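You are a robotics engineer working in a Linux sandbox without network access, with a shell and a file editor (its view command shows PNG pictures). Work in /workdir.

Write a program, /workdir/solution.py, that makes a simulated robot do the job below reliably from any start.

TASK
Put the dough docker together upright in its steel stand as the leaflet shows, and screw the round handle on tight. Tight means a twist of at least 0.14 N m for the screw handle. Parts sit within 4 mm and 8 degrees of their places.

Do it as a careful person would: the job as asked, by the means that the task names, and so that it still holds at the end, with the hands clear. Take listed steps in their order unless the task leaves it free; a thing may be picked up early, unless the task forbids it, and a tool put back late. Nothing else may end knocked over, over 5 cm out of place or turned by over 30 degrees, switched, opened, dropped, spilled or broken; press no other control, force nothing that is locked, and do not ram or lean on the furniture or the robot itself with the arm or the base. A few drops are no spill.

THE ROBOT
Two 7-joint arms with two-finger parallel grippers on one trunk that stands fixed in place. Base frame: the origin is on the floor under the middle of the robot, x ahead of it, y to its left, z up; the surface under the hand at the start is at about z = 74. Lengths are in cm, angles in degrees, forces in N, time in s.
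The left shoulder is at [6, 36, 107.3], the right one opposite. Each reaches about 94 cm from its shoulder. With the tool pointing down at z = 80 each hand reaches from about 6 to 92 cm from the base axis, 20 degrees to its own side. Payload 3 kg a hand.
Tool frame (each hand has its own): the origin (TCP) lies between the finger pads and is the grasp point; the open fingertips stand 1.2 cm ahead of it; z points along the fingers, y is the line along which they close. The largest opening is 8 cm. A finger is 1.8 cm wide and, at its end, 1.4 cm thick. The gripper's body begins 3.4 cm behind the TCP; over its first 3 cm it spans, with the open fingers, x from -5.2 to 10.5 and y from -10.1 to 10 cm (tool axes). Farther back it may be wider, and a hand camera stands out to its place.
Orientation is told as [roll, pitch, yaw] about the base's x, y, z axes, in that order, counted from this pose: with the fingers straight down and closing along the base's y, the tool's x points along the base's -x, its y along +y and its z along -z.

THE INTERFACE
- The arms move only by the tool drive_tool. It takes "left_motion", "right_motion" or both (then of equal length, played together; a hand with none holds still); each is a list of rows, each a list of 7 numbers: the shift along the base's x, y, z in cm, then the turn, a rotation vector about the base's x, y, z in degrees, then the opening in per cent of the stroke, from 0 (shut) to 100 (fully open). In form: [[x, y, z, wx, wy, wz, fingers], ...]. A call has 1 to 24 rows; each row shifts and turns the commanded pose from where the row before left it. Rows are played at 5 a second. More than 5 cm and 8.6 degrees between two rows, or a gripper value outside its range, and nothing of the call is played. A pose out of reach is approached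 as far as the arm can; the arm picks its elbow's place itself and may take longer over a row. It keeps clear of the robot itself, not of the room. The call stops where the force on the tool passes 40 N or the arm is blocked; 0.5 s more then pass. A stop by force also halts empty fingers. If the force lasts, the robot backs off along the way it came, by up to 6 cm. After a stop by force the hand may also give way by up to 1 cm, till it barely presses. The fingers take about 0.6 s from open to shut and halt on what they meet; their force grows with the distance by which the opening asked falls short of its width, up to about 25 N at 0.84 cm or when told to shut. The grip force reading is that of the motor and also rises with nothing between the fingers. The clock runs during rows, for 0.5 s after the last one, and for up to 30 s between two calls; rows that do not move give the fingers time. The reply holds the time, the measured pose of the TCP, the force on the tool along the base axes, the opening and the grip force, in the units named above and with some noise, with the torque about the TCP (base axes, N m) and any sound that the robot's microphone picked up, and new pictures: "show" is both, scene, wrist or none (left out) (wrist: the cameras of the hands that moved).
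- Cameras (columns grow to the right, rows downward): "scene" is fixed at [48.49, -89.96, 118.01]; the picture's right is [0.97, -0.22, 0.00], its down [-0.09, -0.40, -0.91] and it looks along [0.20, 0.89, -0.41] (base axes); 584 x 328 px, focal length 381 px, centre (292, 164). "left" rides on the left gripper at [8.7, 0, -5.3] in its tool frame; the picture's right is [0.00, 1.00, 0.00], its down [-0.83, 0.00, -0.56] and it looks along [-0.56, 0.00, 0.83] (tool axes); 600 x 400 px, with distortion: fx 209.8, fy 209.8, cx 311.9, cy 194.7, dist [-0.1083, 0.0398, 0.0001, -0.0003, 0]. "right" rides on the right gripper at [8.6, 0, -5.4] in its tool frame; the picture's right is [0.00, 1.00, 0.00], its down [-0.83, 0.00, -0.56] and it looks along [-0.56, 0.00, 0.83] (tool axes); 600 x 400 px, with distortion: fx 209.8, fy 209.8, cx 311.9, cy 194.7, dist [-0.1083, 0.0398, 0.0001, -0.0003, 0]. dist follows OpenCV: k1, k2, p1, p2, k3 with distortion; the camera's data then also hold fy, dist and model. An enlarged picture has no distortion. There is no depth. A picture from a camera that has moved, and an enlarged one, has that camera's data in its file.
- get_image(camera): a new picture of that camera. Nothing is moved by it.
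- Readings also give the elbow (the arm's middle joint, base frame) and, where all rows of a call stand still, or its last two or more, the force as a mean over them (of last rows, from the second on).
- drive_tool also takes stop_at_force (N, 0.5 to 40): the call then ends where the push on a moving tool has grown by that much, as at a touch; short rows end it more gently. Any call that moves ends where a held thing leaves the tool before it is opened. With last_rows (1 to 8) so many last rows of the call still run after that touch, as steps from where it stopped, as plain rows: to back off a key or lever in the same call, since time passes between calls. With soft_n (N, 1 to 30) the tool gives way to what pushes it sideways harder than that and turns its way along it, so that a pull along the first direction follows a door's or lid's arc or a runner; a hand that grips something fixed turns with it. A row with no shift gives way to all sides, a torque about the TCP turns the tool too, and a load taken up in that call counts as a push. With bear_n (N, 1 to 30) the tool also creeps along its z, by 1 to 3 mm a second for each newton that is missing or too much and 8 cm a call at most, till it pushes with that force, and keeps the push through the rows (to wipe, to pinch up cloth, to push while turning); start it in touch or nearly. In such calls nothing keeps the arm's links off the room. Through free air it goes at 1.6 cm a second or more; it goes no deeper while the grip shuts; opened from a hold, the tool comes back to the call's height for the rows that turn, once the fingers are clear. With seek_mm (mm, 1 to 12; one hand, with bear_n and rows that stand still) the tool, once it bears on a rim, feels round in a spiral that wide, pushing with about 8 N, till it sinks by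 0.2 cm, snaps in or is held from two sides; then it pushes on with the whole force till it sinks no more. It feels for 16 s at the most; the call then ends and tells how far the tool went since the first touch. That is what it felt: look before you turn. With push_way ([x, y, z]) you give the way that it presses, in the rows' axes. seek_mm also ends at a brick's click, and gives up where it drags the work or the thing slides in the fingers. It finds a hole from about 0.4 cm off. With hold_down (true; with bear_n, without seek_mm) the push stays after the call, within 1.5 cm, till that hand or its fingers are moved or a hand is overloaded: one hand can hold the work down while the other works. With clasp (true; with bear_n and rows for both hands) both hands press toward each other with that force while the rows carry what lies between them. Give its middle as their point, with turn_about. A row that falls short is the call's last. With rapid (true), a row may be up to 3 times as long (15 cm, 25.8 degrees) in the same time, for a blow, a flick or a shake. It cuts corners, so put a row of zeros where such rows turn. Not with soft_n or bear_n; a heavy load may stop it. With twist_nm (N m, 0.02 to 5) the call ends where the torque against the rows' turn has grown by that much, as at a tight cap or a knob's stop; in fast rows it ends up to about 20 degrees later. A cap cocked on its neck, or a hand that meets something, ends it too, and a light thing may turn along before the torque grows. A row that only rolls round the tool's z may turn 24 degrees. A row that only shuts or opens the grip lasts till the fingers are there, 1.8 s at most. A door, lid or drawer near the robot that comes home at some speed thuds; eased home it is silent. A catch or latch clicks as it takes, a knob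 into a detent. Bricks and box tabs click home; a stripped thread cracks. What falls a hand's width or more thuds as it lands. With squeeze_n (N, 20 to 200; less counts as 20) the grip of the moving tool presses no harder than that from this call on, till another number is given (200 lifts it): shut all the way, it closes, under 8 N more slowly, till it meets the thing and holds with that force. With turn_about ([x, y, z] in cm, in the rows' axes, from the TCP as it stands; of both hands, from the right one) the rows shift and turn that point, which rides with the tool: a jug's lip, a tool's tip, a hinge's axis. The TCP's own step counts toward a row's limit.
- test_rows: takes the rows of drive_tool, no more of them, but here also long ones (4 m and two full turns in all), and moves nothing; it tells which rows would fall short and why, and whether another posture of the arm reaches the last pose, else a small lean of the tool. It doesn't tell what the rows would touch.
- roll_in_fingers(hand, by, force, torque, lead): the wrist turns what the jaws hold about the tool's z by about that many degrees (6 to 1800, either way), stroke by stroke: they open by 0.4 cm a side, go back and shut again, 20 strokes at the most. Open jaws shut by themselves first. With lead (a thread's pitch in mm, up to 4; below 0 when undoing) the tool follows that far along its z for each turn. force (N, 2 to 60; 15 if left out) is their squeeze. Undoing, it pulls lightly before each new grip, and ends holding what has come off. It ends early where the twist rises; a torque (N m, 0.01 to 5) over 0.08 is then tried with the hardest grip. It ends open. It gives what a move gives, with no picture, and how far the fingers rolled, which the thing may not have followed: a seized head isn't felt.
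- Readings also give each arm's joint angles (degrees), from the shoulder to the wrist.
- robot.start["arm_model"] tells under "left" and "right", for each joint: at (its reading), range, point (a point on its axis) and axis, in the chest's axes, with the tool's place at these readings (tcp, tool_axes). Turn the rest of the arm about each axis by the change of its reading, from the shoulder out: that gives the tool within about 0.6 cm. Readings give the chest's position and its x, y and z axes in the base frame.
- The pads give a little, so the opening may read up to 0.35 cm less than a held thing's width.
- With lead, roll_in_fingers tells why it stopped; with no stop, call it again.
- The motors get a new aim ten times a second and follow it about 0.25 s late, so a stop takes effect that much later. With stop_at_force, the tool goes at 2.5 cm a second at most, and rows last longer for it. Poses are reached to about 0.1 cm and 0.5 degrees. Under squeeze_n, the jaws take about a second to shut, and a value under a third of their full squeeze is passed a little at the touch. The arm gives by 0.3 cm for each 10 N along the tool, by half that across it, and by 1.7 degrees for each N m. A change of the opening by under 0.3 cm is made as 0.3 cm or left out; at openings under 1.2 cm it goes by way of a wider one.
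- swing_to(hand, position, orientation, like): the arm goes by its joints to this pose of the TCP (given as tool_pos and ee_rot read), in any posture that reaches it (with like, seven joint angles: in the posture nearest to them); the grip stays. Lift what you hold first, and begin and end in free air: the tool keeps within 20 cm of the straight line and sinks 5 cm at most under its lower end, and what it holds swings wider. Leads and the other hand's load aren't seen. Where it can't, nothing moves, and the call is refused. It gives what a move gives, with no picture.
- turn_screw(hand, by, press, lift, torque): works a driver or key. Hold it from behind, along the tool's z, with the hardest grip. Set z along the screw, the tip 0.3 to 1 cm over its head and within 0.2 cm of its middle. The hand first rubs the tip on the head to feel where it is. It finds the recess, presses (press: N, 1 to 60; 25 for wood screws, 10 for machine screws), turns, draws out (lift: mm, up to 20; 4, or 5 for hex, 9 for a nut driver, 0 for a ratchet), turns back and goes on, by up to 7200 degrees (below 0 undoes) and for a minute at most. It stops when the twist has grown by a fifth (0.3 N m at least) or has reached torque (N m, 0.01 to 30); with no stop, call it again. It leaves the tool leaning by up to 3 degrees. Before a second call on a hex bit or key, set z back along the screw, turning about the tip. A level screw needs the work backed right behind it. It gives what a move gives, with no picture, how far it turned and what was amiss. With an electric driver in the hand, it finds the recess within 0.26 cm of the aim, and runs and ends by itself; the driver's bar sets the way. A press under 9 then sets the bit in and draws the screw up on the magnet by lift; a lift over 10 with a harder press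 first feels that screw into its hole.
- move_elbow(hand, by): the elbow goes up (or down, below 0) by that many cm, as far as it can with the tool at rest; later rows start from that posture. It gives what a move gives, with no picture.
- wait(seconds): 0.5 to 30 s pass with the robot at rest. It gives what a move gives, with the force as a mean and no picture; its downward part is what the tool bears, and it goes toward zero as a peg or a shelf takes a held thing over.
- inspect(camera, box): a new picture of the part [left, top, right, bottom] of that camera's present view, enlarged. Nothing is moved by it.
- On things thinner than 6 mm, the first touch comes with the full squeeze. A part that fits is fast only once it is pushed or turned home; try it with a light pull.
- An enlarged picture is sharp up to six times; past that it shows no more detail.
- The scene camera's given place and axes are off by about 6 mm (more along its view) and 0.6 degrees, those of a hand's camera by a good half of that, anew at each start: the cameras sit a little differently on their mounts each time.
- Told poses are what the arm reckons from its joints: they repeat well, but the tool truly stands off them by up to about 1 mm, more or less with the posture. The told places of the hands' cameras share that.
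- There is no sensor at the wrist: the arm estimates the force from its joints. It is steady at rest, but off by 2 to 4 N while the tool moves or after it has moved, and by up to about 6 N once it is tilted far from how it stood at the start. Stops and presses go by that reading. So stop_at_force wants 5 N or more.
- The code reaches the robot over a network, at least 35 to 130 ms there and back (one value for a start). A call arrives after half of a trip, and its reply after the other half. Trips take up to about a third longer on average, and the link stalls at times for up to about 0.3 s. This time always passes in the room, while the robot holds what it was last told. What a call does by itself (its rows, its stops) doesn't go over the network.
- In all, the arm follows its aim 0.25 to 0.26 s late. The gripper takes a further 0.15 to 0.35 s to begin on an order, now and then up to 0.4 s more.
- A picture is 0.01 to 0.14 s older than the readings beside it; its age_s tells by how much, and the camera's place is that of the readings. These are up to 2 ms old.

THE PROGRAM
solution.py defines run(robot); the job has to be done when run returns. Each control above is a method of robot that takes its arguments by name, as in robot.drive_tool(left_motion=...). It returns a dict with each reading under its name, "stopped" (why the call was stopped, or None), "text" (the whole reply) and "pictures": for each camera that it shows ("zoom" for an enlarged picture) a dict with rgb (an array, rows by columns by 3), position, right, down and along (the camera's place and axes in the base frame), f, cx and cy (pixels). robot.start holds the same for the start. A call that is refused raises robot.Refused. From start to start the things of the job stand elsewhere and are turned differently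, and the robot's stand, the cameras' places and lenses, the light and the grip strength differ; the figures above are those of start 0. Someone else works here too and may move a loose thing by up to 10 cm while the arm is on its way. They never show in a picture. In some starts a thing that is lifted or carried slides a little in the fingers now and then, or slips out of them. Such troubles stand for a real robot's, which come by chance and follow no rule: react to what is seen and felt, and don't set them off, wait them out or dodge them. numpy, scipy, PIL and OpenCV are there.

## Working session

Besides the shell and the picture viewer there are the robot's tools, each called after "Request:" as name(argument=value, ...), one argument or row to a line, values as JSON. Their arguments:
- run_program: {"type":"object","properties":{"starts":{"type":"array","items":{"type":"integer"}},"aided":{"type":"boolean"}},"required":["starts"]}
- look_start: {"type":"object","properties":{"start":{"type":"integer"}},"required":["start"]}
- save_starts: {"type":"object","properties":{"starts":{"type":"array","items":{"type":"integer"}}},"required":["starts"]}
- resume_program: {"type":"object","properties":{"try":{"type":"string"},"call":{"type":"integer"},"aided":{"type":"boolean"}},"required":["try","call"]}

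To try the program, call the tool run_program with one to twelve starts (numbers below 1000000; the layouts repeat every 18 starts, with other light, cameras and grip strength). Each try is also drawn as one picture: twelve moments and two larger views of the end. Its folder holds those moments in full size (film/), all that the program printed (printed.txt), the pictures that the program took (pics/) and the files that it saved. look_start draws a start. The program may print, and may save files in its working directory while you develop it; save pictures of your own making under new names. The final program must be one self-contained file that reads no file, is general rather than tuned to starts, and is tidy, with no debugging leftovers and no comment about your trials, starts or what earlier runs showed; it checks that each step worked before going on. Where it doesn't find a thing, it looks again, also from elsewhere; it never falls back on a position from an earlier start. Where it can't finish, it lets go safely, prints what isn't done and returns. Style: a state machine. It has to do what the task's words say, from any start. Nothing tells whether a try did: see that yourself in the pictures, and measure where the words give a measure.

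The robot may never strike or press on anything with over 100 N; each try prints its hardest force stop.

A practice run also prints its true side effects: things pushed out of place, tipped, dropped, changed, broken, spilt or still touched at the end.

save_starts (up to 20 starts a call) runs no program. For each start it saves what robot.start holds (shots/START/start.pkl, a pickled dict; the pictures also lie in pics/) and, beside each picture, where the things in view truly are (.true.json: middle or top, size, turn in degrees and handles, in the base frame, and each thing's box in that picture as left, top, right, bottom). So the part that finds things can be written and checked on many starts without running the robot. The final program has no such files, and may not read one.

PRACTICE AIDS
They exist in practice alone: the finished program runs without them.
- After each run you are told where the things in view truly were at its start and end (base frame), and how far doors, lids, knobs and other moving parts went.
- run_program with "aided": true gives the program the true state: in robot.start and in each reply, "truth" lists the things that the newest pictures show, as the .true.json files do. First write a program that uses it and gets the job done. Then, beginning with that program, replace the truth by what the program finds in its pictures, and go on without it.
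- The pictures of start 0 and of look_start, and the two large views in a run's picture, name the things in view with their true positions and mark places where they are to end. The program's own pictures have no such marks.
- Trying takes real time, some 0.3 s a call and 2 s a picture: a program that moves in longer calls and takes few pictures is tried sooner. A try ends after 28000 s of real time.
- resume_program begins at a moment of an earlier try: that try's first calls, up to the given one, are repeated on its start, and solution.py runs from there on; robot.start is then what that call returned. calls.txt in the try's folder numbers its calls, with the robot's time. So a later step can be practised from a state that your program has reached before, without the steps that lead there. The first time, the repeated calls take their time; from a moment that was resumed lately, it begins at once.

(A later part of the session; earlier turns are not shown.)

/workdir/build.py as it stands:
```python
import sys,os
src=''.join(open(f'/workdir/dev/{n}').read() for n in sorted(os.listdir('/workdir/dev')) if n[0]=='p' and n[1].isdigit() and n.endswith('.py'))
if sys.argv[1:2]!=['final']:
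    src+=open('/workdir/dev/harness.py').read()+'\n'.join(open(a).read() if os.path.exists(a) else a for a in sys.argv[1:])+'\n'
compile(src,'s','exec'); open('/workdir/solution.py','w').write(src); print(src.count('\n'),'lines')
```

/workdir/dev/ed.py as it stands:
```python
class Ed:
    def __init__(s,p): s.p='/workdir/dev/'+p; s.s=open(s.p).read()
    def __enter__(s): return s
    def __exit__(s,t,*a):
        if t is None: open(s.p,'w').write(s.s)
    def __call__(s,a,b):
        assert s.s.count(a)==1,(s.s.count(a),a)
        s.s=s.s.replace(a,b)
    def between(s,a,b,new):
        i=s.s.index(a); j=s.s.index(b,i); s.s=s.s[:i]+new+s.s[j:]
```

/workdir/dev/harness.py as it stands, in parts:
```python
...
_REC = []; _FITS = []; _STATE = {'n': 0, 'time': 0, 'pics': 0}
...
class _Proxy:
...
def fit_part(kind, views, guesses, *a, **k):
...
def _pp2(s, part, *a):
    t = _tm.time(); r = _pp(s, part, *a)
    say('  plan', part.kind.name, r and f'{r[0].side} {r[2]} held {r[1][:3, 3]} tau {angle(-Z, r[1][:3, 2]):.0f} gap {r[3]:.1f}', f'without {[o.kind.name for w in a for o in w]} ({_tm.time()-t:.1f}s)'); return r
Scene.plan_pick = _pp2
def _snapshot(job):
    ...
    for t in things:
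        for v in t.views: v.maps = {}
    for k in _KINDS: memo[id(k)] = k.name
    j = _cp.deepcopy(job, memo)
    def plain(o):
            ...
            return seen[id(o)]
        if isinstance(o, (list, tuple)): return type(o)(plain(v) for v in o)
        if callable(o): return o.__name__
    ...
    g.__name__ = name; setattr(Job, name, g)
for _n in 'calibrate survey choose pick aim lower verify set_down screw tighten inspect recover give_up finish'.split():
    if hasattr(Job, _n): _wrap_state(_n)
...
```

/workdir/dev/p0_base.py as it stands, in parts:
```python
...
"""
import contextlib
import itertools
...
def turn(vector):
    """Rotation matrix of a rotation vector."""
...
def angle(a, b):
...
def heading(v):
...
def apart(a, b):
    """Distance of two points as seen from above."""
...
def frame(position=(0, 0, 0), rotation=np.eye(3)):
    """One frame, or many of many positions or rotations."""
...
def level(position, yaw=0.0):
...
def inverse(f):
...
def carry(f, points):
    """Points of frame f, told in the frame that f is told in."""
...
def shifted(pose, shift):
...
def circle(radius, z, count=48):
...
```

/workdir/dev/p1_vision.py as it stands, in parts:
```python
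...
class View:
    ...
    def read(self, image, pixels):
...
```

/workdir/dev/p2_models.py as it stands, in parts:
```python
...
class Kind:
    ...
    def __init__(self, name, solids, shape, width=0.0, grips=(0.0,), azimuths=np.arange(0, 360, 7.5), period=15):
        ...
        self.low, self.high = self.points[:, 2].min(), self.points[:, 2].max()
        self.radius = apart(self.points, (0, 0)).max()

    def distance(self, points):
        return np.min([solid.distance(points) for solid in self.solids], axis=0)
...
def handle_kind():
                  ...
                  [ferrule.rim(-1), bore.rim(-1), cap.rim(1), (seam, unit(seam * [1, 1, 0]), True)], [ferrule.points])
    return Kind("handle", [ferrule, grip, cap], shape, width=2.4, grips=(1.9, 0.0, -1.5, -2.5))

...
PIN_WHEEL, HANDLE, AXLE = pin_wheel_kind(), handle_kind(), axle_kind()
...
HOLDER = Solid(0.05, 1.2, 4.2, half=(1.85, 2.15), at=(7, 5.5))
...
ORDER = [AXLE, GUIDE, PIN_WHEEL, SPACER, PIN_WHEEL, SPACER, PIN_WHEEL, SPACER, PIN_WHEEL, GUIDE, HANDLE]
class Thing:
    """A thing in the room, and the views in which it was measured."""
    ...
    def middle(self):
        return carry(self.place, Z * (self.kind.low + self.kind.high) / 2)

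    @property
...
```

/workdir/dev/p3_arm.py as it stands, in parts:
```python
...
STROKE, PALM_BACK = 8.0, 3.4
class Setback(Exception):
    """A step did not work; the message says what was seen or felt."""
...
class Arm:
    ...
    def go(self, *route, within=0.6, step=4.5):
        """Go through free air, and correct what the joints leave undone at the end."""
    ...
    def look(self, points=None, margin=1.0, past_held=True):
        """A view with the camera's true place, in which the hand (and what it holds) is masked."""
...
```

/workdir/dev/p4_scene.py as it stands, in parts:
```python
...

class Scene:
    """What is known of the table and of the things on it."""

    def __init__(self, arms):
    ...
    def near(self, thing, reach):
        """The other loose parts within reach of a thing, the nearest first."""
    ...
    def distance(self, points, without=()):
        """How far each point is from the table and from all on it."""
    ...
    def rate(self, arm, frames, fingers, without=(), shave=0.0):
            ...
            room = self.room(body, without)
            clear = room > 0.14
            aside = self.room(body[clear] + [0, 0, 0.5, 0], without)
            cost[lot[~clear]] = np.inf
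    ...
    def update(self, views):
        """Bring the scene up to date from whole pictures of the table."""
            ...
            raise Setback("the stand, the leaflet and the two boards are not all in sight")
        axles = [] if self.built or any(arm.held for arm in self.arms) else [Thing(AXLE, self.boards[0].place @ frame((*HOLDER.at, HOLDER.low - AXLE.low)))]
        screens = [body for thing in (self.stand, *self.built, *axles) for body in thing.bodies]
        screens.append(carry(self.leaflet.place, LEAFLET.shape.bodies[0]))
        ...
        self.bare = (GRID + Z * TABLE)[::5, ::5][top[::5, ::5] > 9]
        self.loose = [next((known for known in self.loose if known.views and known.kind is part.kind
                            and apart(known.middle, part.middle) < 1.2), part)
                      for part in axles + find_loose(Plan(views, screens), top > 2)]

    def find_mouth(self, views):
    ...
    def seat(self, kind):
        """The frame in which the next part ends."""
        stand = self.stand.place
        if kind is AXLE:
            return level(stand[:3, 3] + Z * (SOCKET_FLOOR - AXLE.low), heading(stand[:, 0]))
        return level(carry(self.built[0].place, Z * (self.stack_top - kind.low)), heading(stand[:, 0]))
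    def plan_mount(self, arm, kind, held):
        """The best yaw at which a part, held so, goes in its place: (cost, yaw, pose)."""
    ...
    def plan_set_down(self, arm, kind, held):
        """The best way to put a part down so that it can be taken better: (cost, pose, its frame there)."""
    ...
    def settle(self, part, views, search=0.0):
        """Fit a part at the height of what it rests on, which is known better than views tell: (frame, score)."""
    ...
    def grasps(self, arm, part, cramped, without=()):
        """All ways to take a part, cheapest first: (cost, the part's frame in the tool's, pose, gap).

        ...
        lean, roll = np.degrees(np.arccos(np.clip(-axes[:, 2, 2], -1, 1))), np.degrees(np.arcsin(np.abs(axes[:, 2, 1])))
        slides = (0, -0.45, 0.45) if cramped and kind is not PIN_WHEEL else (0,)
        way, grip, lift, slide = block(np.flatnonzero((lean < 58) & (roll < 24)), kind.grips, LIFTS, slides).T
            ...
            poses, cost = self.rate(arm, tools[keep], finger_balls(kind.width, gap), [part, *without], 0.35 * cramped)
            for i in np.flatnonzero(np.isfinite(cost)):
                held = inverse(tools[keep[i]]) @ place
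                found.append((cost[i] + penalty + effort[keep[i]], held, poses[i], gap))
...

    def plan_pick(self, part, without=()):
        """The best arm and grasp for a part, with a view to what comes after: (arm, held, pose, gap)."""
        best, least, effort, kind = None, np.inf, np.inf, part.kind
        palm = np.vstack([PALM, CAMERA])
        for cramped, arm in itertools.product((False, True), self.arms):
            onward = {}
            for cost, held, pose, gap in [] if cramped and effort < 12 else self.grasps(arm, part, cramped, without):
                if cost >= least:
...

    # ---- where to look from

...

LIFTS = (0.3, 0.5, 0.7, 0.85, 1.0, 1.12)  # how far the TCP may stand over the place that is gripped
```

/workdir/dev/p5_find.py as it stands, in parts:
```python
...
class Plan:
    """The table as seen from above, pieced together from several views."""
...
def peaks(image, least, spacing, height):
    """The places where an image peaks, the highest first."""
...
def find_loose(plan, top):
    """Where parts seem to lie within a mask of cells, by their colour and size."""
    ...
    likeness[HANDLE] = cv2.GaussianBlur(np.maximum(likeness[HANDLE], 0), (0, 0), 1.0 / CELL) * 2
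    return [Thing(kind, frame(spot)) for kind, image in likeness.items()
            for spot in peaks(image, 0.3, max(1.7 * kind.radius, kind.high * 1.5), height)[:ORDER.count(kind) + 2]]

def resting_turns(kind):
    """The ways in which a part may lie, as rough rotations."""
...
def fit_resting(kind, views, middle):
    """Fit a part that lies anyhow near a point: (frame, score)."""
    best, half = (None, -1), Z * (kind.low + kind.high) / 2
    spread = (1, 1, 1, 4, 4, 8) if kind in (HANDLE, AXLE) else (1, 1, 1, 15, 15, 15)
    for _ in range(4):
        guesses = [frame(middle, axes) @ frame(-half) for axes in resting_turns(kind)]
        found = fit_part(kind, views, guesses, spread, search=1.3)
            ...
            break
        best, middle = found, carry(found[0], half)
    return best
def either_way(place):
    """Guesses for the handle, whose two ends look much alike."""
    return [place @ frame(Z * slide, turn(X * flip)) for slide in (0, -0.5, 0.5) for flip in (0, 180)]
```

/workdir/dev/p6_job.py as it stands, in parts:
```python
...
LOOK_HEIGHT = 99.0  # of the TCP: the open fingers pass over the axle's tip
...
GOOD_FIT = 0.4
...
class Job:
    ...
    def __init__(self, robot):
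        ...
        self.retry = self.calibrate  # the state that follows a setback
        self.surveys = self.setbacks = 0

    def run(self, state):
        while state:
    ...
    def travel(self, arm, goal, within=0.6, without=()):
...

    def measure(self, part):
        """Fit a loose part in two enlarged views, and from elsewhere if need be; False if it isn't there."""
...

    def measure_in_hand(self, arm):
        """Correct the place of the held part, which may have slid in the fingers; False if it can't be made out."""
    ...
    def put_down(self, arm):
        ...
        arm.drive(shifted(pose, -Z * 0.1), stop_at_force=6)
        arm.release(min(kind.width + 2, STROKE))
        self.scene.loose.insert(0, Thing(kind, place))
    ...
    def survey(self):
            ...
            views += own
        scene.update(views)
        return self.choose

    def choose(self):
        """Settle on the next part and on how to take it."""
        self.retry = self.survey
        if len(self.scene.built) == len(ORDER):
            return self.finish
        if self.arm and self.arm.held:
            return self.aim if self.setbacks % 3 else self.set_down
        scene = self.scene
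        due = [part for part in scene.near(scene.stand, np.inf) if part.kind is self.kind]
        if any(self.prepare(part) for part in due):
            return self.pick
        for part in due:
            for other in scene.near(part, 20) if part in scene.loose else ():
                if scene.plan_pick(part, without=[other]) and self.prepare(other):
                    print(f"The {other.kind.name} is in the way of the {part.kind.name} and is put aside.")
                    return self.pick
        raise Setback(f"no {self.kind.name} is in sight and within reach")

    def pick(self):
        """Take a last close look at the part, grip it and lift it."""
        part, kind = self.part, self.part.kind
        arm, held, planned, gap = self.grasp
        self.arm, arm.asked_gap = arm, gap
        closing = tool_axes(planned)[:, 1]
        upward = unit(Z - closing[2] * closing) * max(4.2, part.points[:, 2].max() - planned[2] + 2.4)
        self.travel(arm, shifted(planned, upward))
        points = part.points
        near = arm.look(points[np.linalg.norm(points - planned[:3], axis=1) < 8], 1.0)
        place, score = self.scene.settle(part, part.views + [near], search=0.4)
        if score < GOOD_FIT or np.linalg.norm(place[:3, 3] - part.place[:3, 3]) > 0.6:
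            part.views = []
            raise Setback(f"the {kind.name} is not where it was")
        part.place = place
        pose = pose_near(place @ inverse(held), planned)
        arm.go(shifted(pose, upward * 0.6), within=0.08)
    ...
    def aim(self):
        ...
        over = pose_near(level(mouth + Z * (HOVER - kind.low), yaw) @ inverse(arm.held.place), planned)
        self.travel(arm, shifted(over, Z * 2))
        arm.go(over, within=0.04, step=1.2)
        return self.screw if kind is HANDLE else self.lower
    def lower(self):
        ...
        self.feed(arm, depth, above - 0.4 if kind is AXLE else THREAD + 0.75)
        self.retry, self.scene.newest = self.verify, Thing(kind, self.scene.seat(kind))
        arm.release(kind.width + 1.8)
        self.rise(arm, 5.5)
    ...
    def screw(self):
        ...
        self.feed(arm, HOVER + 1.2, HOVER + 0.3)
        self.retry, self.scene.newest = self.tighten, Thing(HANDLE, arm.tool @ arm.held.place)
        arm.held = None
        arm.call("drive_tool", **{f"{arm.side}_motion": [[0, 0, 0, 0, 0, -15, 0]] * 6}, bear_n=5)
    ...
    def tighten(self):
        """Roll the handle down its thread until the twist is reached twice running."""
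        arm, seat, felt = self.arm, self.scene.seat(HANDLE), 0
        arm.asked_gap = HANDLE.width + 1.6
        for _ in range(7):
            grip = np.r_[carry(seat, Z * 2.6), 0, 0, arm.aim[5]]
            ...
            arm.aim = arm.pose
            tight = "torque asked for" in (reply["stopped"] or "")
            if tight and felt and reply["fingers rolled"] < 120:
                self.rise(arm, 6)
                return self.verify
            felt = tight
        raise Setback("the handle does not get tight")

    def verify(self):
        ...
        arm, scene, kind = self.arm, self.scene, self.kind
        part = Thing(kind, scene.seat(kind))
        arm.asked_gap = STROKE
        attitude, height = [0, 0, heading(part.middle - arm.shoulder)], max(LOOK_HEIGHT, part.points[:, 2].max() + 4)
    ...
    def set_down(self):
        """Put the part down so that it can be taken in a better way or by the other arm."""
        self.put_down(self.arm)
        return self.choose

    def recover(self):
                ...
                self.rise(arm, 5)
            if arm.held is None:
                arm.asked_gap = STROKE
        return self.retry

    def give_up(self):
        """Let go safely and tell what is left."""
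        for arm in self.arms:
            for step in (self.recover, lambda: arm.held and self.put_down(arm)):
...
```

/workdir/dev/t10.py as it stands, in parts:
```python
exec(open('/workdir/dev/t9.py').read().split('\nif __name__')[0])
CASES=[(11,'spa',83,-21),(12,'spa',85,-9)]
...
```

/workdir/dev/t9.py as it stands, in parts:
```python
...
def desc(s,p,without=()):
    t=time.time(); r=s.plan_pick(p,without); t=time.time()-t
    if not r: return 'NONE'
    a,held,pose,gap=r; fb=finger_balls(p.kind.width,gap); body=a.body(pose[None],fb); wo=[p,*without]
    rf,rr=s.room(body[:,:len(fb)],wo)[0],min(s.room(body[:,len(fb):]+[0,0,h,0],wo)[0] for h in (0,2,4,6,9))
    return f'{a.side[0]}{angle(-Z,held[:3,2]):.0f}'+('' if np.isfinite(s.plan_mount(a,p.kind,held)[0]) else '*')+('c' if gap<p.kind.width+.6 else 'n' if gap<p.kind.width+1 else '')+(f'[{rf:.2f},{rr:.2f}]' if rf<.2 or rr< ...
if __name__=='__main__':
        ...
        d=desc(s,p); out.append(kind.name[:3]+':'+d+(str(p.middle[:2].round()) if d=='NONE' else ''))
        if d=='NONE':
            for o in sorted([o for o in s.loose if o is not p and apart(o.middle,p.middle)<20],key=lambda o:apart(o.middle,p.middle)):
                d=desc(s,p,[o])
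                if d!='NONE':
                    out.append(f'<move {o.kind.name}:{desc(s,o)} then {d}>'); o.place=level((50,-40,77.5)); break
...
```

```bash
cd /workdir && python3 dev/t10.py 2>&1 | sed 's/np.float64//g' | cut -c1-250; grep -n "fit#.*handle\|fit#.*spacer" runs/014_start29/log.txt | cut -c1-150 | tail -5
```

```text
L 11 spacer [ 83.358 -20.693  74.519] axis [-0.015 -0.009  1.   ] in board [14.66   6.754  0.528] leaflet [84.989 -0.534 74.005] -2.1584318432035303
[[0, 0], [0, 0]] NONE
   right [ 82.9 -20.9  75.5  -0.  -11.   31.6] slide 0.5 lift 1.12 room 0.14 [('1leaflet', 'finger', (0.14)), ('table', 'finger', (0.19)), ('2axle board', 'cam', (0.39))] stretch [67.3]
   right [ 82.9 -21.   75.6  -0.   -6.   31.6] slide 0.5 lift 1.12 room 0.13 [('1leaflet', 'box', (0.13)), ('table', 'finger', (0.3)), ('2axle board', 'finger', (0.53))] stretch [68.6]
   right [ 82.9 -20.9  75.5  -0.  -16.   31.6] slide 0.5 lift 1.12 room 0.09 [('1leaflet', 'finger', (0.09)), ('table', 'finger', (0.1)), ('2axle board', 'cam', (0.11))] stretch [66.1]
   right [ 83.  -21.   75.6  -0.2  -6.   39.1] slide 0.5 lift 1.12 room 0.09 [('1leaflet', 'finger', (0.09)), ('table', 'finger', (0.29)), ('2axle board', 'finger', (0.33))] stretch [68.8]
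L 12 spacer [85.153 -9.104 75.096] axis [ 0.996 -0.08   0.037] in board [12.954  2.649  1.106] leaflet [90.549 11.712 73.999] -0.5073817729480368
[[0, 0], [0, 15]] r110*c[0.50,0.14]
   right [ 85.2  -9.1  76.2   0.  -22.1  -4.6] slide 0.0 lift 1.12 room 0.49 [('2axle board', 'cam', (0.49)), ('table', 'finger', (0.77)), ('1leaflet', 'finger', (4.25))] stretch [69.9]
   right [ 85.2  -9.1  76.1   0.  -22.1  -4.6] slide 0.0 lift 1.0 room 0.40 [('2axle board', 'finger', (0.4)), ('table', 'finger', (0.65)), ('1leaflet', 'finger', (4.21))] stretch [69.9]
   right [ 85.2  -9.1  75.9   0.  -22.1  -4.6] slide 0.0 lift 0.85 room 0.31 [('2axle board', 'finger', (0.31)), ('table', 'finger', (0.5)), ('1leaflet', 'finger', (4.16))] stretch [69.9]
   right [ 85.1  -9.2  76.2   8.1 -21.9  -7.4] slide 0.0 lift 1.12 room 0.29 [('2axle board', 'finger', (0.29)), ('table', 'finger', (0.41)), ('1leaflet', 'finger', (4.41))] stretch [69.1]
11:[46 t47]   fit#3 spacer [43, 45] [ 70.64 -17.94  75.66] axis [-0.01  0.01  1.  ] tilt 0.7 yaw 4.8 score 0.93 (0.2s)
12:[50 t51]   fit#4 spacer [47, 49] [ 75.21 -26.92  75.73] axis [-0.01 -0.    1.  ] tilt 0.8 yaw 1.2 score 0.94 (0.2s)
13:[54 t56]   fit#5 spacer [51, 53] [ 83.45 -20.85  73.87] axis [-0.05 -0.01  1.  ] tilt 2.8 yaw 2.3 score 0.50 (0.2s)
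14:[54 t56]   fit#6 spacer [51, 53] [ 83.47 -20.67  74.17] axis [-0.03 -0.01  1.  ] tilt 1.9 yaw 1.1 score 0.87 (0.2s)
19:[76 t86]   fit#11 handle [73, 75] [ 70.22 -46.16  75.07] axis [ 1.    0.05 -0.  ] tilt 90.2 yaw -91.5 score 0.66 (0.5s)
```

```bash
cd /workdir && python3 - <<'E'
exec(open('/workdir/dev/ed.py').read())
with Ed('p4_scene.py') as e:
    e('''            clear = room > 0.14
''','''            clear = room > 0.14 - 0.3 * shave
''')
    e('''(0, -0.45, 0.45)''','''(0, -0.5, 0.5)''')
    e('''        """The best arm and grasp for a part, with a view to what comes after: (arm, held, pose, gap)."""
        best, least, effort, kind = None, np.inf, np.inf, part.kind
''','''        """The best grasp for a part, with a view to what comes after it."""
        best, least, kind = Grasp(np.inf), np.inf, part.kind
''')
    e.between('''            for cost, held, pose, gap in [] if cramped''','''    # ---- where to look from''','''            for grasp in [] if cramped and best.cost < EASY else self.grasps(arm, part, cramped, without):
                if grasp.cost >= least:
                    break
                held = grasp.held
                key = (*np.round(held[:3, 0 if kind is AXLE else 2:3].ravel(), 2), *np.round(held[:3, 3] / 1.5))
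                if key not in onward:
                    onward[key] = self.plan_mount(arm, kind, held)[0]
                    if np.isinf(onward[key]) and grasp.cost + 30 < least:
                        onward[key] = self.plan_set_down(arm, kind, held)[0]
                if grasp.cost + onward[key] < least and np.all(Thing(kind, held).distance(palm[:, :3]) > palm[:, 3]):
                    best, least = grasp, grasp.cost + onward[key]
        return best

''')
    e.between('''            for i in np.flatnonzero(np.isfinite(cost)):
                held = inv''','''    def plan_pick''','''            found += [Grasp(cost[i] + penalty + effort[k], arm, inverse(tools[k]) @ place, poses[i], gap)
                      for i, k in enumerate(keep) if cost[i] < np.inf]
        return sorted(found, key=lambda grasp: grasp.cost)

''')
    e('''"""All ways to take a part, cheapest first: (cost, the part's frame in the tool's, pose, gap).''','''"""All ways to take a part, the cheapest first.''')
    e('''

LIFTS = (0.3, 0.5, 0.7, 0.85, 1.0, 1.12)  # how far the TCP may stand over the place that is gripped
''','')
    e('''

class Scene:''','''
LIFTS = (0.3, 0.5, 0.7, 0.85, 1.0, 1.12)  # how far the TCP may stand over the place that is gripped
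EASY = 12  # the cost of a grasp that has room all round

# held is the part's frame in the tool's; gap is the opening on the way there.
Grasp = collections.namedtuple("Grasp", "cost arm held pose gap", defaults=[None] * 4)


class Scene:''')
with Ed('p0_base.py') as e:
    e('import contextlib','import collections\nimport contextlib')
s=open('dev/t9.py').read()
s=s.replace("if not r: return 'NONE'","if not r.arm: return 'NONE'").replace("a,held,pose,gap=r;","cost,a,held,pose,gap=r;").replace("+(f'({t:.0f}s)'","+(f'${cost:.0f}' if cost>10 else '')+(f'({t:.0f}s)'")
s=s.replace("if d=='NONE':\n            for o","if d=='NONE' or s.plan_pick(p).cost>15:\n            c0=s.plan_pick(p).cost\n            for o").replace("if d!='NONE':","if s.plan_pick(p,[o]).cost<c0-1:")
open('dev/t9.py','w').write(s)
E
(python3 dev/t9.py 0 1 2 3 4 5 6 7 8 > /tmp/a.txt 2>&1 & python3 dev/t9.py 9 10 11 12 13 14 15 16 17 > /tmp/b.txt 2>&1; wait; cat /tmp/a.txt /tmp/b.txt)
```

```text
0 axl:r0 gui:r30 pin:l10 spa:r0 pin:l10 spa:r0 pin:l10 spa:r0 pin:l20 gui:r10 han:l70*n[0.16,1.74]$11 16s
1 axl:r0 gui:r10 pin:l0 spa:r80*[0.42,0.28] pin:r0 spa:r0 pin:l0 spa:r25c[0.17,2.80]$14 pin:l20 gui:r10 han:r90* 20s
2 axl:r0 gui:r0 pin:l10 spa:r0 pin:l0 spa:r60* pin:l0 spa:r0 pin:l0 gui:r40 han:r85*c$11(4s) 25s
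3 axl:r0 gui:r10 pin:r0 spa:r0 pin:l30[0.15,4.07] spa:r10 pin:l10 spa:r10[0.16,1.72]$11 pin:l10 gui:r0 han:r70*n$11(4s) 21s
4 axl:r0 gui:r0 pin:r0 spa:r0 pin:l0 spa:r10 pin:l0 spa:r0 pin:l10 gui:r20[0.18,1.84] han:r80* 18s
5 axl:r0 gui:r40 pin:r0 spa:r10 pin:l0 spa:r0 pin:l0 spa:r0 pin:r0 gui:r10 han:r70*(3s) 20s
6 axl:r0 gui:r10 pin:l0 spa:r0n$14(4s) pin:l0 spa:r0 pin:l0 spa:r5c$13 pin:l0 gui:r0 han:r80*(3s) 30s
7 axl:r0 gui:r0 pin:l30 spa:r0 pin:r0 spa:r0 pin:l0 spa:r40$10 pin:l0 gui:r20 han:r80* 17s
8 axl:r0 gui:r10 pin:r0 spa:r0 pin:l0 spa:r10 pin:l10 spa:r0 pin:l0 gui:r40 han:r70*(4s) 22s
9 axl:r0 gui:r10 pin:l30 spa:r10[0.22,0.20] pin:r0 spa:r0 pin:l0 spa:r0 pin:l20 gui:r0 han:r70* 19s
10 axl:r0 gui:r10 pin:r0 spa:r10 pin:l0 spa:r0 pin:l0 spa:r45c$15 pin:l0 gui:r20 han:r70*(4s) 23s
11 axl:r0 gui:r0 pin:l10 spa:r0 pin:r0 spa:r10c[0.17,-0.28]$18(3s) pin:l0 spa:r0 pin:l30 gui:r40 han:r70*(4s) 32s
12 axl:r20 gui:r30 pin:l0 spa:l20c[0.17,0.09]$20 <move handle:r70*n$11(4s) then r20c[0.17,-0.18]$15> pin:l0 spa:r110*c[0.50,0.14]$15 pin:l0 spa:r20 pin:l0 gui:r40 han:r20*(4s) 45s
13 axl:r0 gui:l0 pin:r0 spa:r0$11 pin:l0 spa:r10 pin:l0 spa:r60*[0.17,0.38] pin:l10 gui:r10 han:r80*n 19s
14 axl:r0 gui:r0 pin:l0 spa:r0 pin:r0 spa:r0 pin:l20 spa:r0 pin:l0 gui:r10 han:r90* 17s
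15 axl:r0 gui:l10 pin:r0 spa:r0 pin:l40 spa:r0 pin:l0 spa:r60* pin:l20 gui:r10 han:r110*c[0.60,-0.00]$12(11s) 35s
16 axl:r0 gui:r40 pin:r0 spa:r90* pin:l0 spa:r0 pin:l0 spa:r25c[0.10,1.31]$16 pin:l20 gui:r40 han:r80* 16s
17 axl:r0 gui:l0 pin:l0 spa:r0 pin:l30 spa:r0 pin:l10 spa:r5c$15 pin:l0 gui:r10 han:r70* 24s
```

```bash
cd /workdir && python3 - <<'E'
exec(open('/workdir/dev/ed.py').read())
with Ed('p2_models.py') as e:
    e('''        self.radius = apart(self.points, (0, 0)).max()
''','''        self.radius = apart(self.points, (0, 0)).max()
        self.mark = Z * (solids[-1].low + solids[-1].high) / 2  # the middle of what is seen best from afar
''')
    e('''[ferrule, grip, cap], shape''','''[ferrule, cap, grip], shape''')
    e('''        return carry(self.place, Z * (self.kind.low + self.kind.high) / 2)
''','''        return carry(self.place, self.kind.mark)
''')
with Ed('p5_find.py') as e:
    e.between('''    return [Thing(kind, frame(spot)) for kind, image''','''def resting_turns''','''    likeness[AXLE] = likeness[HANDLE]
    return [Thing(kind, frame(spot, turn(Y * 90 * (kind is AXLE))) @ frame(-kind.mark)) for kind, image in likeness.items()
            for spot in peaks(image, 0.3, max(1.7 * kind.radius, 5 * (kind.low < -3)), height)[:ORDER.count(kind) + 3]]


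''')
    e('''    best, half = (None, -1), Z * (kind.low + kind.high) / 2
''','''    best = None, -1
''')
    e('''frame(-half) for''','''frame(-kind.mark) for''')
    e('''carry(found[0], half)''','''carry(found[0], kind.mark)''')
with Ed('p4_scene.py') as e:
    e('''        axles = [] if self.built or any(arm.held for arm in self.arms) else [Thing(AXLE, self.boards[0].place @ frame((*HOLDER.at, HOLDER.low - AXLE.low)))]
''','''        axles = [Thing(AXLE, self.boards[0].place @ frame((*HOLDER.at, HOLDER.low - AXLE.low)))] * self.lacking(AXLE, [])
''')
    e('''        self.loose = [next((known for known in self.loose if known.views and known.kind is part.kind
                            and apart(known.middle, part.middle) < 1.2), part)
                      for part in axles + find_loose(Plan(views, screens), top > 2)]
''','''        seen = axles + find_loose(Plan(views, screens), top > 2)
        kept = [known for known in self.loose if known.views
                and any(part.kind is known.kind and apart(known.middle, part.middle) < 1.2 for part in seen)]
        self.loose = kept + sorted(seen, key=lambda part: ORDER.index(part.kind))

    def lacking(self, kind, found=None):
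        """How many parts of a kind are neither built in, nor held, nor among those measured on the table."""
        found = [part for part in self.loose if part.views] if found is None else found
        held = [arm.held for arm in self.arms if arm.held]
        return ORDER.count(kind) - sum(part.kind is kind for part in self.built + held + found)

    def weed(self):
        """Forget the unmeasured sightings that measured parts account for."""
        found = [part for part in self.loose if part.views]
        self.loose = [part for part in self.loose if part.views or (
            self.lacking(part.kind) > 0 and all(known.distance(part.middle) > 0.3 for known in found))]
''')
with Ed('p6_job.py') as e:
    e.between('''    def measure(self, part):''','''    def measure_in_hand''','''    def measure_part(self, part):
        """Fit a loose part in two enlarged views, and from elsewhere if need be; forget it if it isn't there."""
        kind, used = part.kind, []
        arm = min(self.arms, key=lambda arm: apart(arm.shoulder, part.middle))
        attitude = [0, 0, heading(part.middle - arm.shoulder)]
        standing = kind is AXLE and part.place[2, 2] > 0.9
        points = part.points if standing else part.middle + circle(max(kind.radius, kind.high - kind.mark[2]), 0)
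        while len(used) < 4:
            views = self.two_views(arm, points, attitude, LOOK_HEIGHT, 1.8, [part], used)
            if not views:
                break
            place, score = (fit_part(kind, views, [part.place], (0.5, 0.5, 0.1, 1, 1, 0.5), 1.3) if standing
                            else fit_resting(kind, views, part.middle))
            if score > GOOD_FIT:
                part.place, part.views = place, views
                part.place = self.scene.settle(part, views)[0]
                return
            used += views
        self.scene.loose.remove(part)

''')
    e.between('''        scene.update(views)
''','''    def pick(self)''','''        scene.update(views)
        return self.measure

    def measure(self):
        """Look closely at each part that has only been sighted, and see that none is missing."""
        scene, self.retry = self.scene, self.survey
        scene.weed()
        while sighted := [part for part in scene.loose if not part.views]:
            self.measure_part(sighted[0])
            scene.weed()
        if scene.newest and scene.lacking(self.kind):
            return self.verify
        scene.newest = None
        missing = sorted({kind.name for kind in ORDER if scene.lacking(kind) > 0})
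        if missing and self.setbacks < 2:
            raise Setback(f"not in sight: {', '.join(missing)}")
        return self.choose

    def choose(self):
        """Settle on the next part, or on one that is in its way, and on how to take it."""
        scene, self.retry = self.scene, self.survey
        if len(scene.built) == len(ORDER):
            return self.finish
        if self.arm and self.arm.held:
            return self.aim
        for part in [part for part in scene.near(scene.stand, np.inf) if part.kind is self.kind]:
            self.part, self.grasp = part, scene.plan_pick(part)
            for other in scene.near(part, 16) if self.grasp.cost > EASY + 5 else ():
                if scene.plan_pick(part, [other]).cost < self.grasp.cost - 3 and (aside := scene.plan_pick(other)).arm:
                    print(f"The {other.kind.name} is in the way of the {part.kind.name} and is taken first.")
                    self.part, self.grasp = other, aside
                    break
            if self.grasp.arm:
                return self.pick
        raise Setback(f"no {self.kind.name} is in sight and within reach")

''')
    e('''        arm, held, planned, gap = self.grasp
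''','''        _, arm, held, planned, gap = self.grasp
''')
    e('''        self.travel(arm, shifted(over, Z * 2))
        arm.go(over''','''        self.retry, scene.newest = self.verify, Thing(kind, scene.seat(kind))
        self.travel(arm, shifted(over, Z * 2), without=[scene.newest])
        arm.go(over''')
    e('''        self.retry, self.scene.newest = self.verify, Thing(kind, self.scene.seat(kind))
        arm.release''','''        arm.release''')
    e('''        self.retry, self.scene.newest = self.tighten, Thing(HANDLE, arm.tool @ arm.held.place)
        arm.held = None''','''        arm.held = None''')
    e.between('''        part = Thing(kind, scene.seat(kind))
        arm.asked_gap = STROKE''','''        if kind is AXLE:
            part.place = place''','''        part, self.retry = Thing(kind, scene.seat(kind)), self.survey
        arm.asked_gap = STROKE
        attitude, height = [0, 0, heading(part.middle - arm.shoulder)], max(LOOK_HEIGHT, part.points[:, 2].max() + 4)
        guesses = [part.place @ level((0, 0, 0), a) for a in ((0, 10, 20) if kind is PIN_WHEEL else (0,))]
        guesses += [frame(Z * up) @ part.place for up in (0.5, 1.0) if kind is HANDLE]
        spread, used = (0.1, 0.1, 0.2, 1, 1, 0.5 if kind is AXLE else 4), []
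        for quick in (True, False, False)[kind in (AXLE, HANDLE):]:
            views = ([arm.look(part.points)] if quick else
                     self.two_views(arm, part.points, attitude, height, 1.0, [scene.newest, *scene.built], used))
            used += views
            place, score = fit_part(kind, views, guesses, spread, search=0.3) if views else (None, 0)
            if score > GOOD_FIT and abs(place[2, 3] - part.place[2, 3]) < 0.35 and (self.tight or kind is not HANDLE):
                break
            if score > GOOD_FIT and kind is HANDLE:
                self.retry = self.tighten
                raise Setback("the handle is not screwed home")
        else:
            raise Setback(f"the {kind.name} is not in its place")
''')
    e('''        arm, seat, felt = self.arm, self.scene.seat(HANDLE), 0
        arm.asked_gap = HANDLE.width + 1.6
''','''        arm, seat, felt = self.arm, self.scene.seat(HANDLE), False
        arm.asked_gap, self.retry, self.tight = HANDLE.width + 1.6, self.verify, False
''')
    e('''            tight = "torque asked for" in (reply["stopped"] or "")
            if tight and felt and reply["fingers rolled"] < 120:
                self.rise(arm, 6)
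                return self.verify
            felt = tight
''','''            before, felt = felt, "torque asked for" in (reply["stopped"] or "")
            if before and felt and reply["fingers rolled"] < 120:
                self.tight = True
                self.rise(arm, 6)
                return self.verify
''')
    e('''        self.surveys = self.setbacks = 0
''','''        self.surveys = self.setbacks = 0
        self.tight = False  # whether the handle has borne the twist
''')
    e('''        self.put_down(self.arm)
        return self.choose''','''        self.put_down(self.arm)
        return self.measure''')
    e('''            if arm.held is None:
                arm.asked_gap = STROKE
        return self.retry
''','''            if arm.held is None:
                arm.asked_gap = STROKE
        if self.arm and self.arm.held:
            self.retry, self.scene.newest = self.survey, None
            return (self.set_down, self.aim, self.survey)[self.setbacks % 3]
        return self.retry
''')
with Ed('harness.py') as e:
    e('''r and f'{r[0].side} {r[2]} held {r[1][:3, 3]} tau {angle(-Z, r[1][:3, 2]):.0f} gap {r[3]:.1f}',''','''r.arm and f'{r.arm.side} {r.pose} held {r.held[:3, 3]} tau {angle(-Z, r.held[:3, 2]):.0f} gap {r.gap:.1f} cost {r.cost:.1f}',''')
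    e("'calibrate survey choose","'calibrate survey measure choose")
    e('''        if isinstance(o, (list, tuple)): return type(o)(plain(v) for v in o)''','''        if isinstance(o, Grasp): return None
        if isinstance(o, (list, tuple)): return type(o)(plain(v) for v in o)''')
    e('''        for v in t.views: v.maps = {}''','''        for v in t.views: v.maps = {}
    job = _cp.copy(job); job.grasp = None; job.retry = job.retry.__func__''')
E
sed -n '/def aim/,/def verify/p' dev/p6_job.py; grep -n "self.measure\b\|self.measure(\|prepare" dev/*.py; python3 build.py
```

```text
    def aim(self):
        """Bring the part right over its place, measuring both with the same camera."""
        arm, scene, kind = self.arm, self.scene, self.arm.held.kind
        cost, yaw, planned = scene.plan_mount(arm, kind, arm.held.place)
        if np.isinf(cost):
            return self.set_down
        target = scene.stand if kind is AXLE else scene.built[0]
        marks = carry(target.place, circle(1.5, STAND.high, 8) if kind is AXLE else AXLE.solids[0].points[::4])
        hang = -(arm.load()[:, :3] @ tool_axes(planned)[2]).min()
        views = self.two_views(arm, marks, planned[3:], marks[:, 2].max() + hang + 3, 1.6, [target])
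        if not self.measure_in_hand(arm):
            raise Setback(f"the {kind.name} can't be made out in the fingers")
        mouth = scene.find_mouth(views)
        cost, yaw, planned = scene.plan_mount(arm, kind, arm.held.place)
        if np.isinf(cost):
            return self.set_down
        over = pose_near(level(mouth + Z * (HOVER - kind.low), yaw) @ inverse(arm.held.place), planned)
        self.retry, scene.newest = self.verify, Thing(kind, scene.seat(kind))
        self.travel(arm, shifted(over, Z * 2), without=[scene.newest])
        arm.go(over, within=0.04, step=1.2)
        return self.screw if kind is HANDLE else self.lower

    def lower(self):
        """Lower the axle into its socket, or a wheel or spacer over the thread, and let go."""
        arm, kind = self.arm, self.kind
        above = carry(arm.tool, arm.held.place[:3, 3])[2] - self.scene.seat(kind)[2, 3]
        headroom = (arm.held.place[2, 3] + PALM_BACK) / -arm.held.place[2, 2] - 0.45
        depth = above + 0.2 if kind is AXLE else min(above - 0.15, HOVER - kind.low + min(headroom, 4.0))
        self.feed(arm, depth, above - 0.4 if kind is AXLE else THREAD + 0.75)
        arm.release(kind.width + 1.8)
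        self.rise(arm, 5.5)
        return self.verify

    def screw(self):
        """Set the handle on the thread and start it under a light push."""
        arm = self.arm
        self.feed(arm, HOVER + 1.2, HOVER + 0.3)
        arm.held = None
        arm.call("drive_tool", **{f"{arm.side}_motion": [[0, 0, 0, 0, 0, -15, 0]] * 6}, bear_n=5)
        arm.aim = arm.pose
        arm.release(HANDLE.width + 1.6)
        return self.tighten

    def tighten(self):
        """Roll the handle down its thread until the twist is reached twice running."""
        arm, seat, felt = self.arm, self.scene.seat(HANDLE), False
        arm.asked_gap, self.retry, self.tight = HANDLE.width + 1.6, self.verify, False
        for _ in range(7):
            grip = np.r_[carry(seat, Z * 2.6), 0, 0, arm.aim[5]]
            arm.go(*([grip] if apart(arm.aim, grip) < 1 else self.scene.route(arm, shifted(grip, Z * 5)) + [grip]),
                   within=0.08, step=1.2)
            reply = arm.call("roll_in_fingers", hand=arm.side, by=900, force=20, torque=TWIST, lead=PITCH)
            arm.aim = arm.pose
            before, felt = felt, "torque asked for" in (reply["stopped"] or "")
            if before and felt and reply["fingers rolled"] < 120:
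                self.tight = True
                self.rise(arm, 6)
                return self.verify
        raise Setback("the handle does not get tight")

    def verify(self):
dev/p6_job.py:153:        return self.measure
dev/p6_job.py:309:        return self.measure
1673 lines
```

```bash
cd /workdir && python3 - <<'E'
exec(open('/workdir/dev/ed.py').read())
with Ed('p4_scene.py') as e:
    e.between('''    def lacking(self''','''    def find_mouth''','''    def lacking(self, kind, found):
        """How many parts of a kind are neither built in, nor held, nor among those found."""
        held = [arm.held for arm in self.arms if arm.held]
        return ORDER.count(kind) - sum(part.kind is kind for part in self.built + held + found)

    def weed(self):
        """Forget the sightings that measured parts account for; gives those that are left to be measured."""
        found, sighted = [], []
        for part in sorted(self.loose, key=lambda part: not part.views):
            if self.lacking(part.kind, found) > 0 and all(known.distance(part.middle) > 0.3 for known in found):
                (found if part.views else sighted).append(part)
        self.loose = found + sighted
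        return sighted

''')
with Ed('p6_job.py') as e:
    e('''        scene.weed()
        while sighted := [part for part in scene.loose if not part.views]:
            self.measure_part(sighted[0])
            scene.weed()
        if scene.newest and scene.lacking(self.kind):''','''        while sighted := scene.weed():
            self.measure_part(sighted[0])
        if scene.newest and scene.lacking(self.kind, scene.loose):''')
    e('''if scene.lacking(kind) > 0})''','''if scene.lacking(kind, scene.loose) > 0})''')
    e('''        self.surveys = self.setbacks = 0
''','''        self.surveys = self.setbacks = self.picks = 0
''')
    e('''        if self.arm and self.arm.held:
            return self.aim
''','''        if self.picks == PICKS_A_STEP:
            return self.give_up
        if self.arm and self.arm.held:
            return self.aim
''')
    e('''        self.arm, arm.asked_gap = arm, gap
''','''        self.arm, arm.asked_gap = arm, gap
        self.picks += 1
''')
    e('''scene.newest, self.setbacks = None, 0''','''scene.newest, self.setbacks, self.picks = None, 0, 0''')
    e('''SETBACKS_A_STEP = 8
''','''SETBACKS_A_STEP, PICKS_A_STEP = 9, 12
''')
with Ed('harness.py') as e:
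    e('''            if r.get('pictures'): _STATE['pics'] += 1
''','''            if r.get('pictures'): _STATE['pics'] += 1
            if r.get('pictures'): r = dict(r); _REC[-1] = (name, kw, r)
''')
E
python3 build.py && du -sh runs/012_start1 && df -h /workdir | tail -1
```

```text
1677 lines
302M	runs/012_start1
/dev/vda        252G  4.3G   77G   6% /
```

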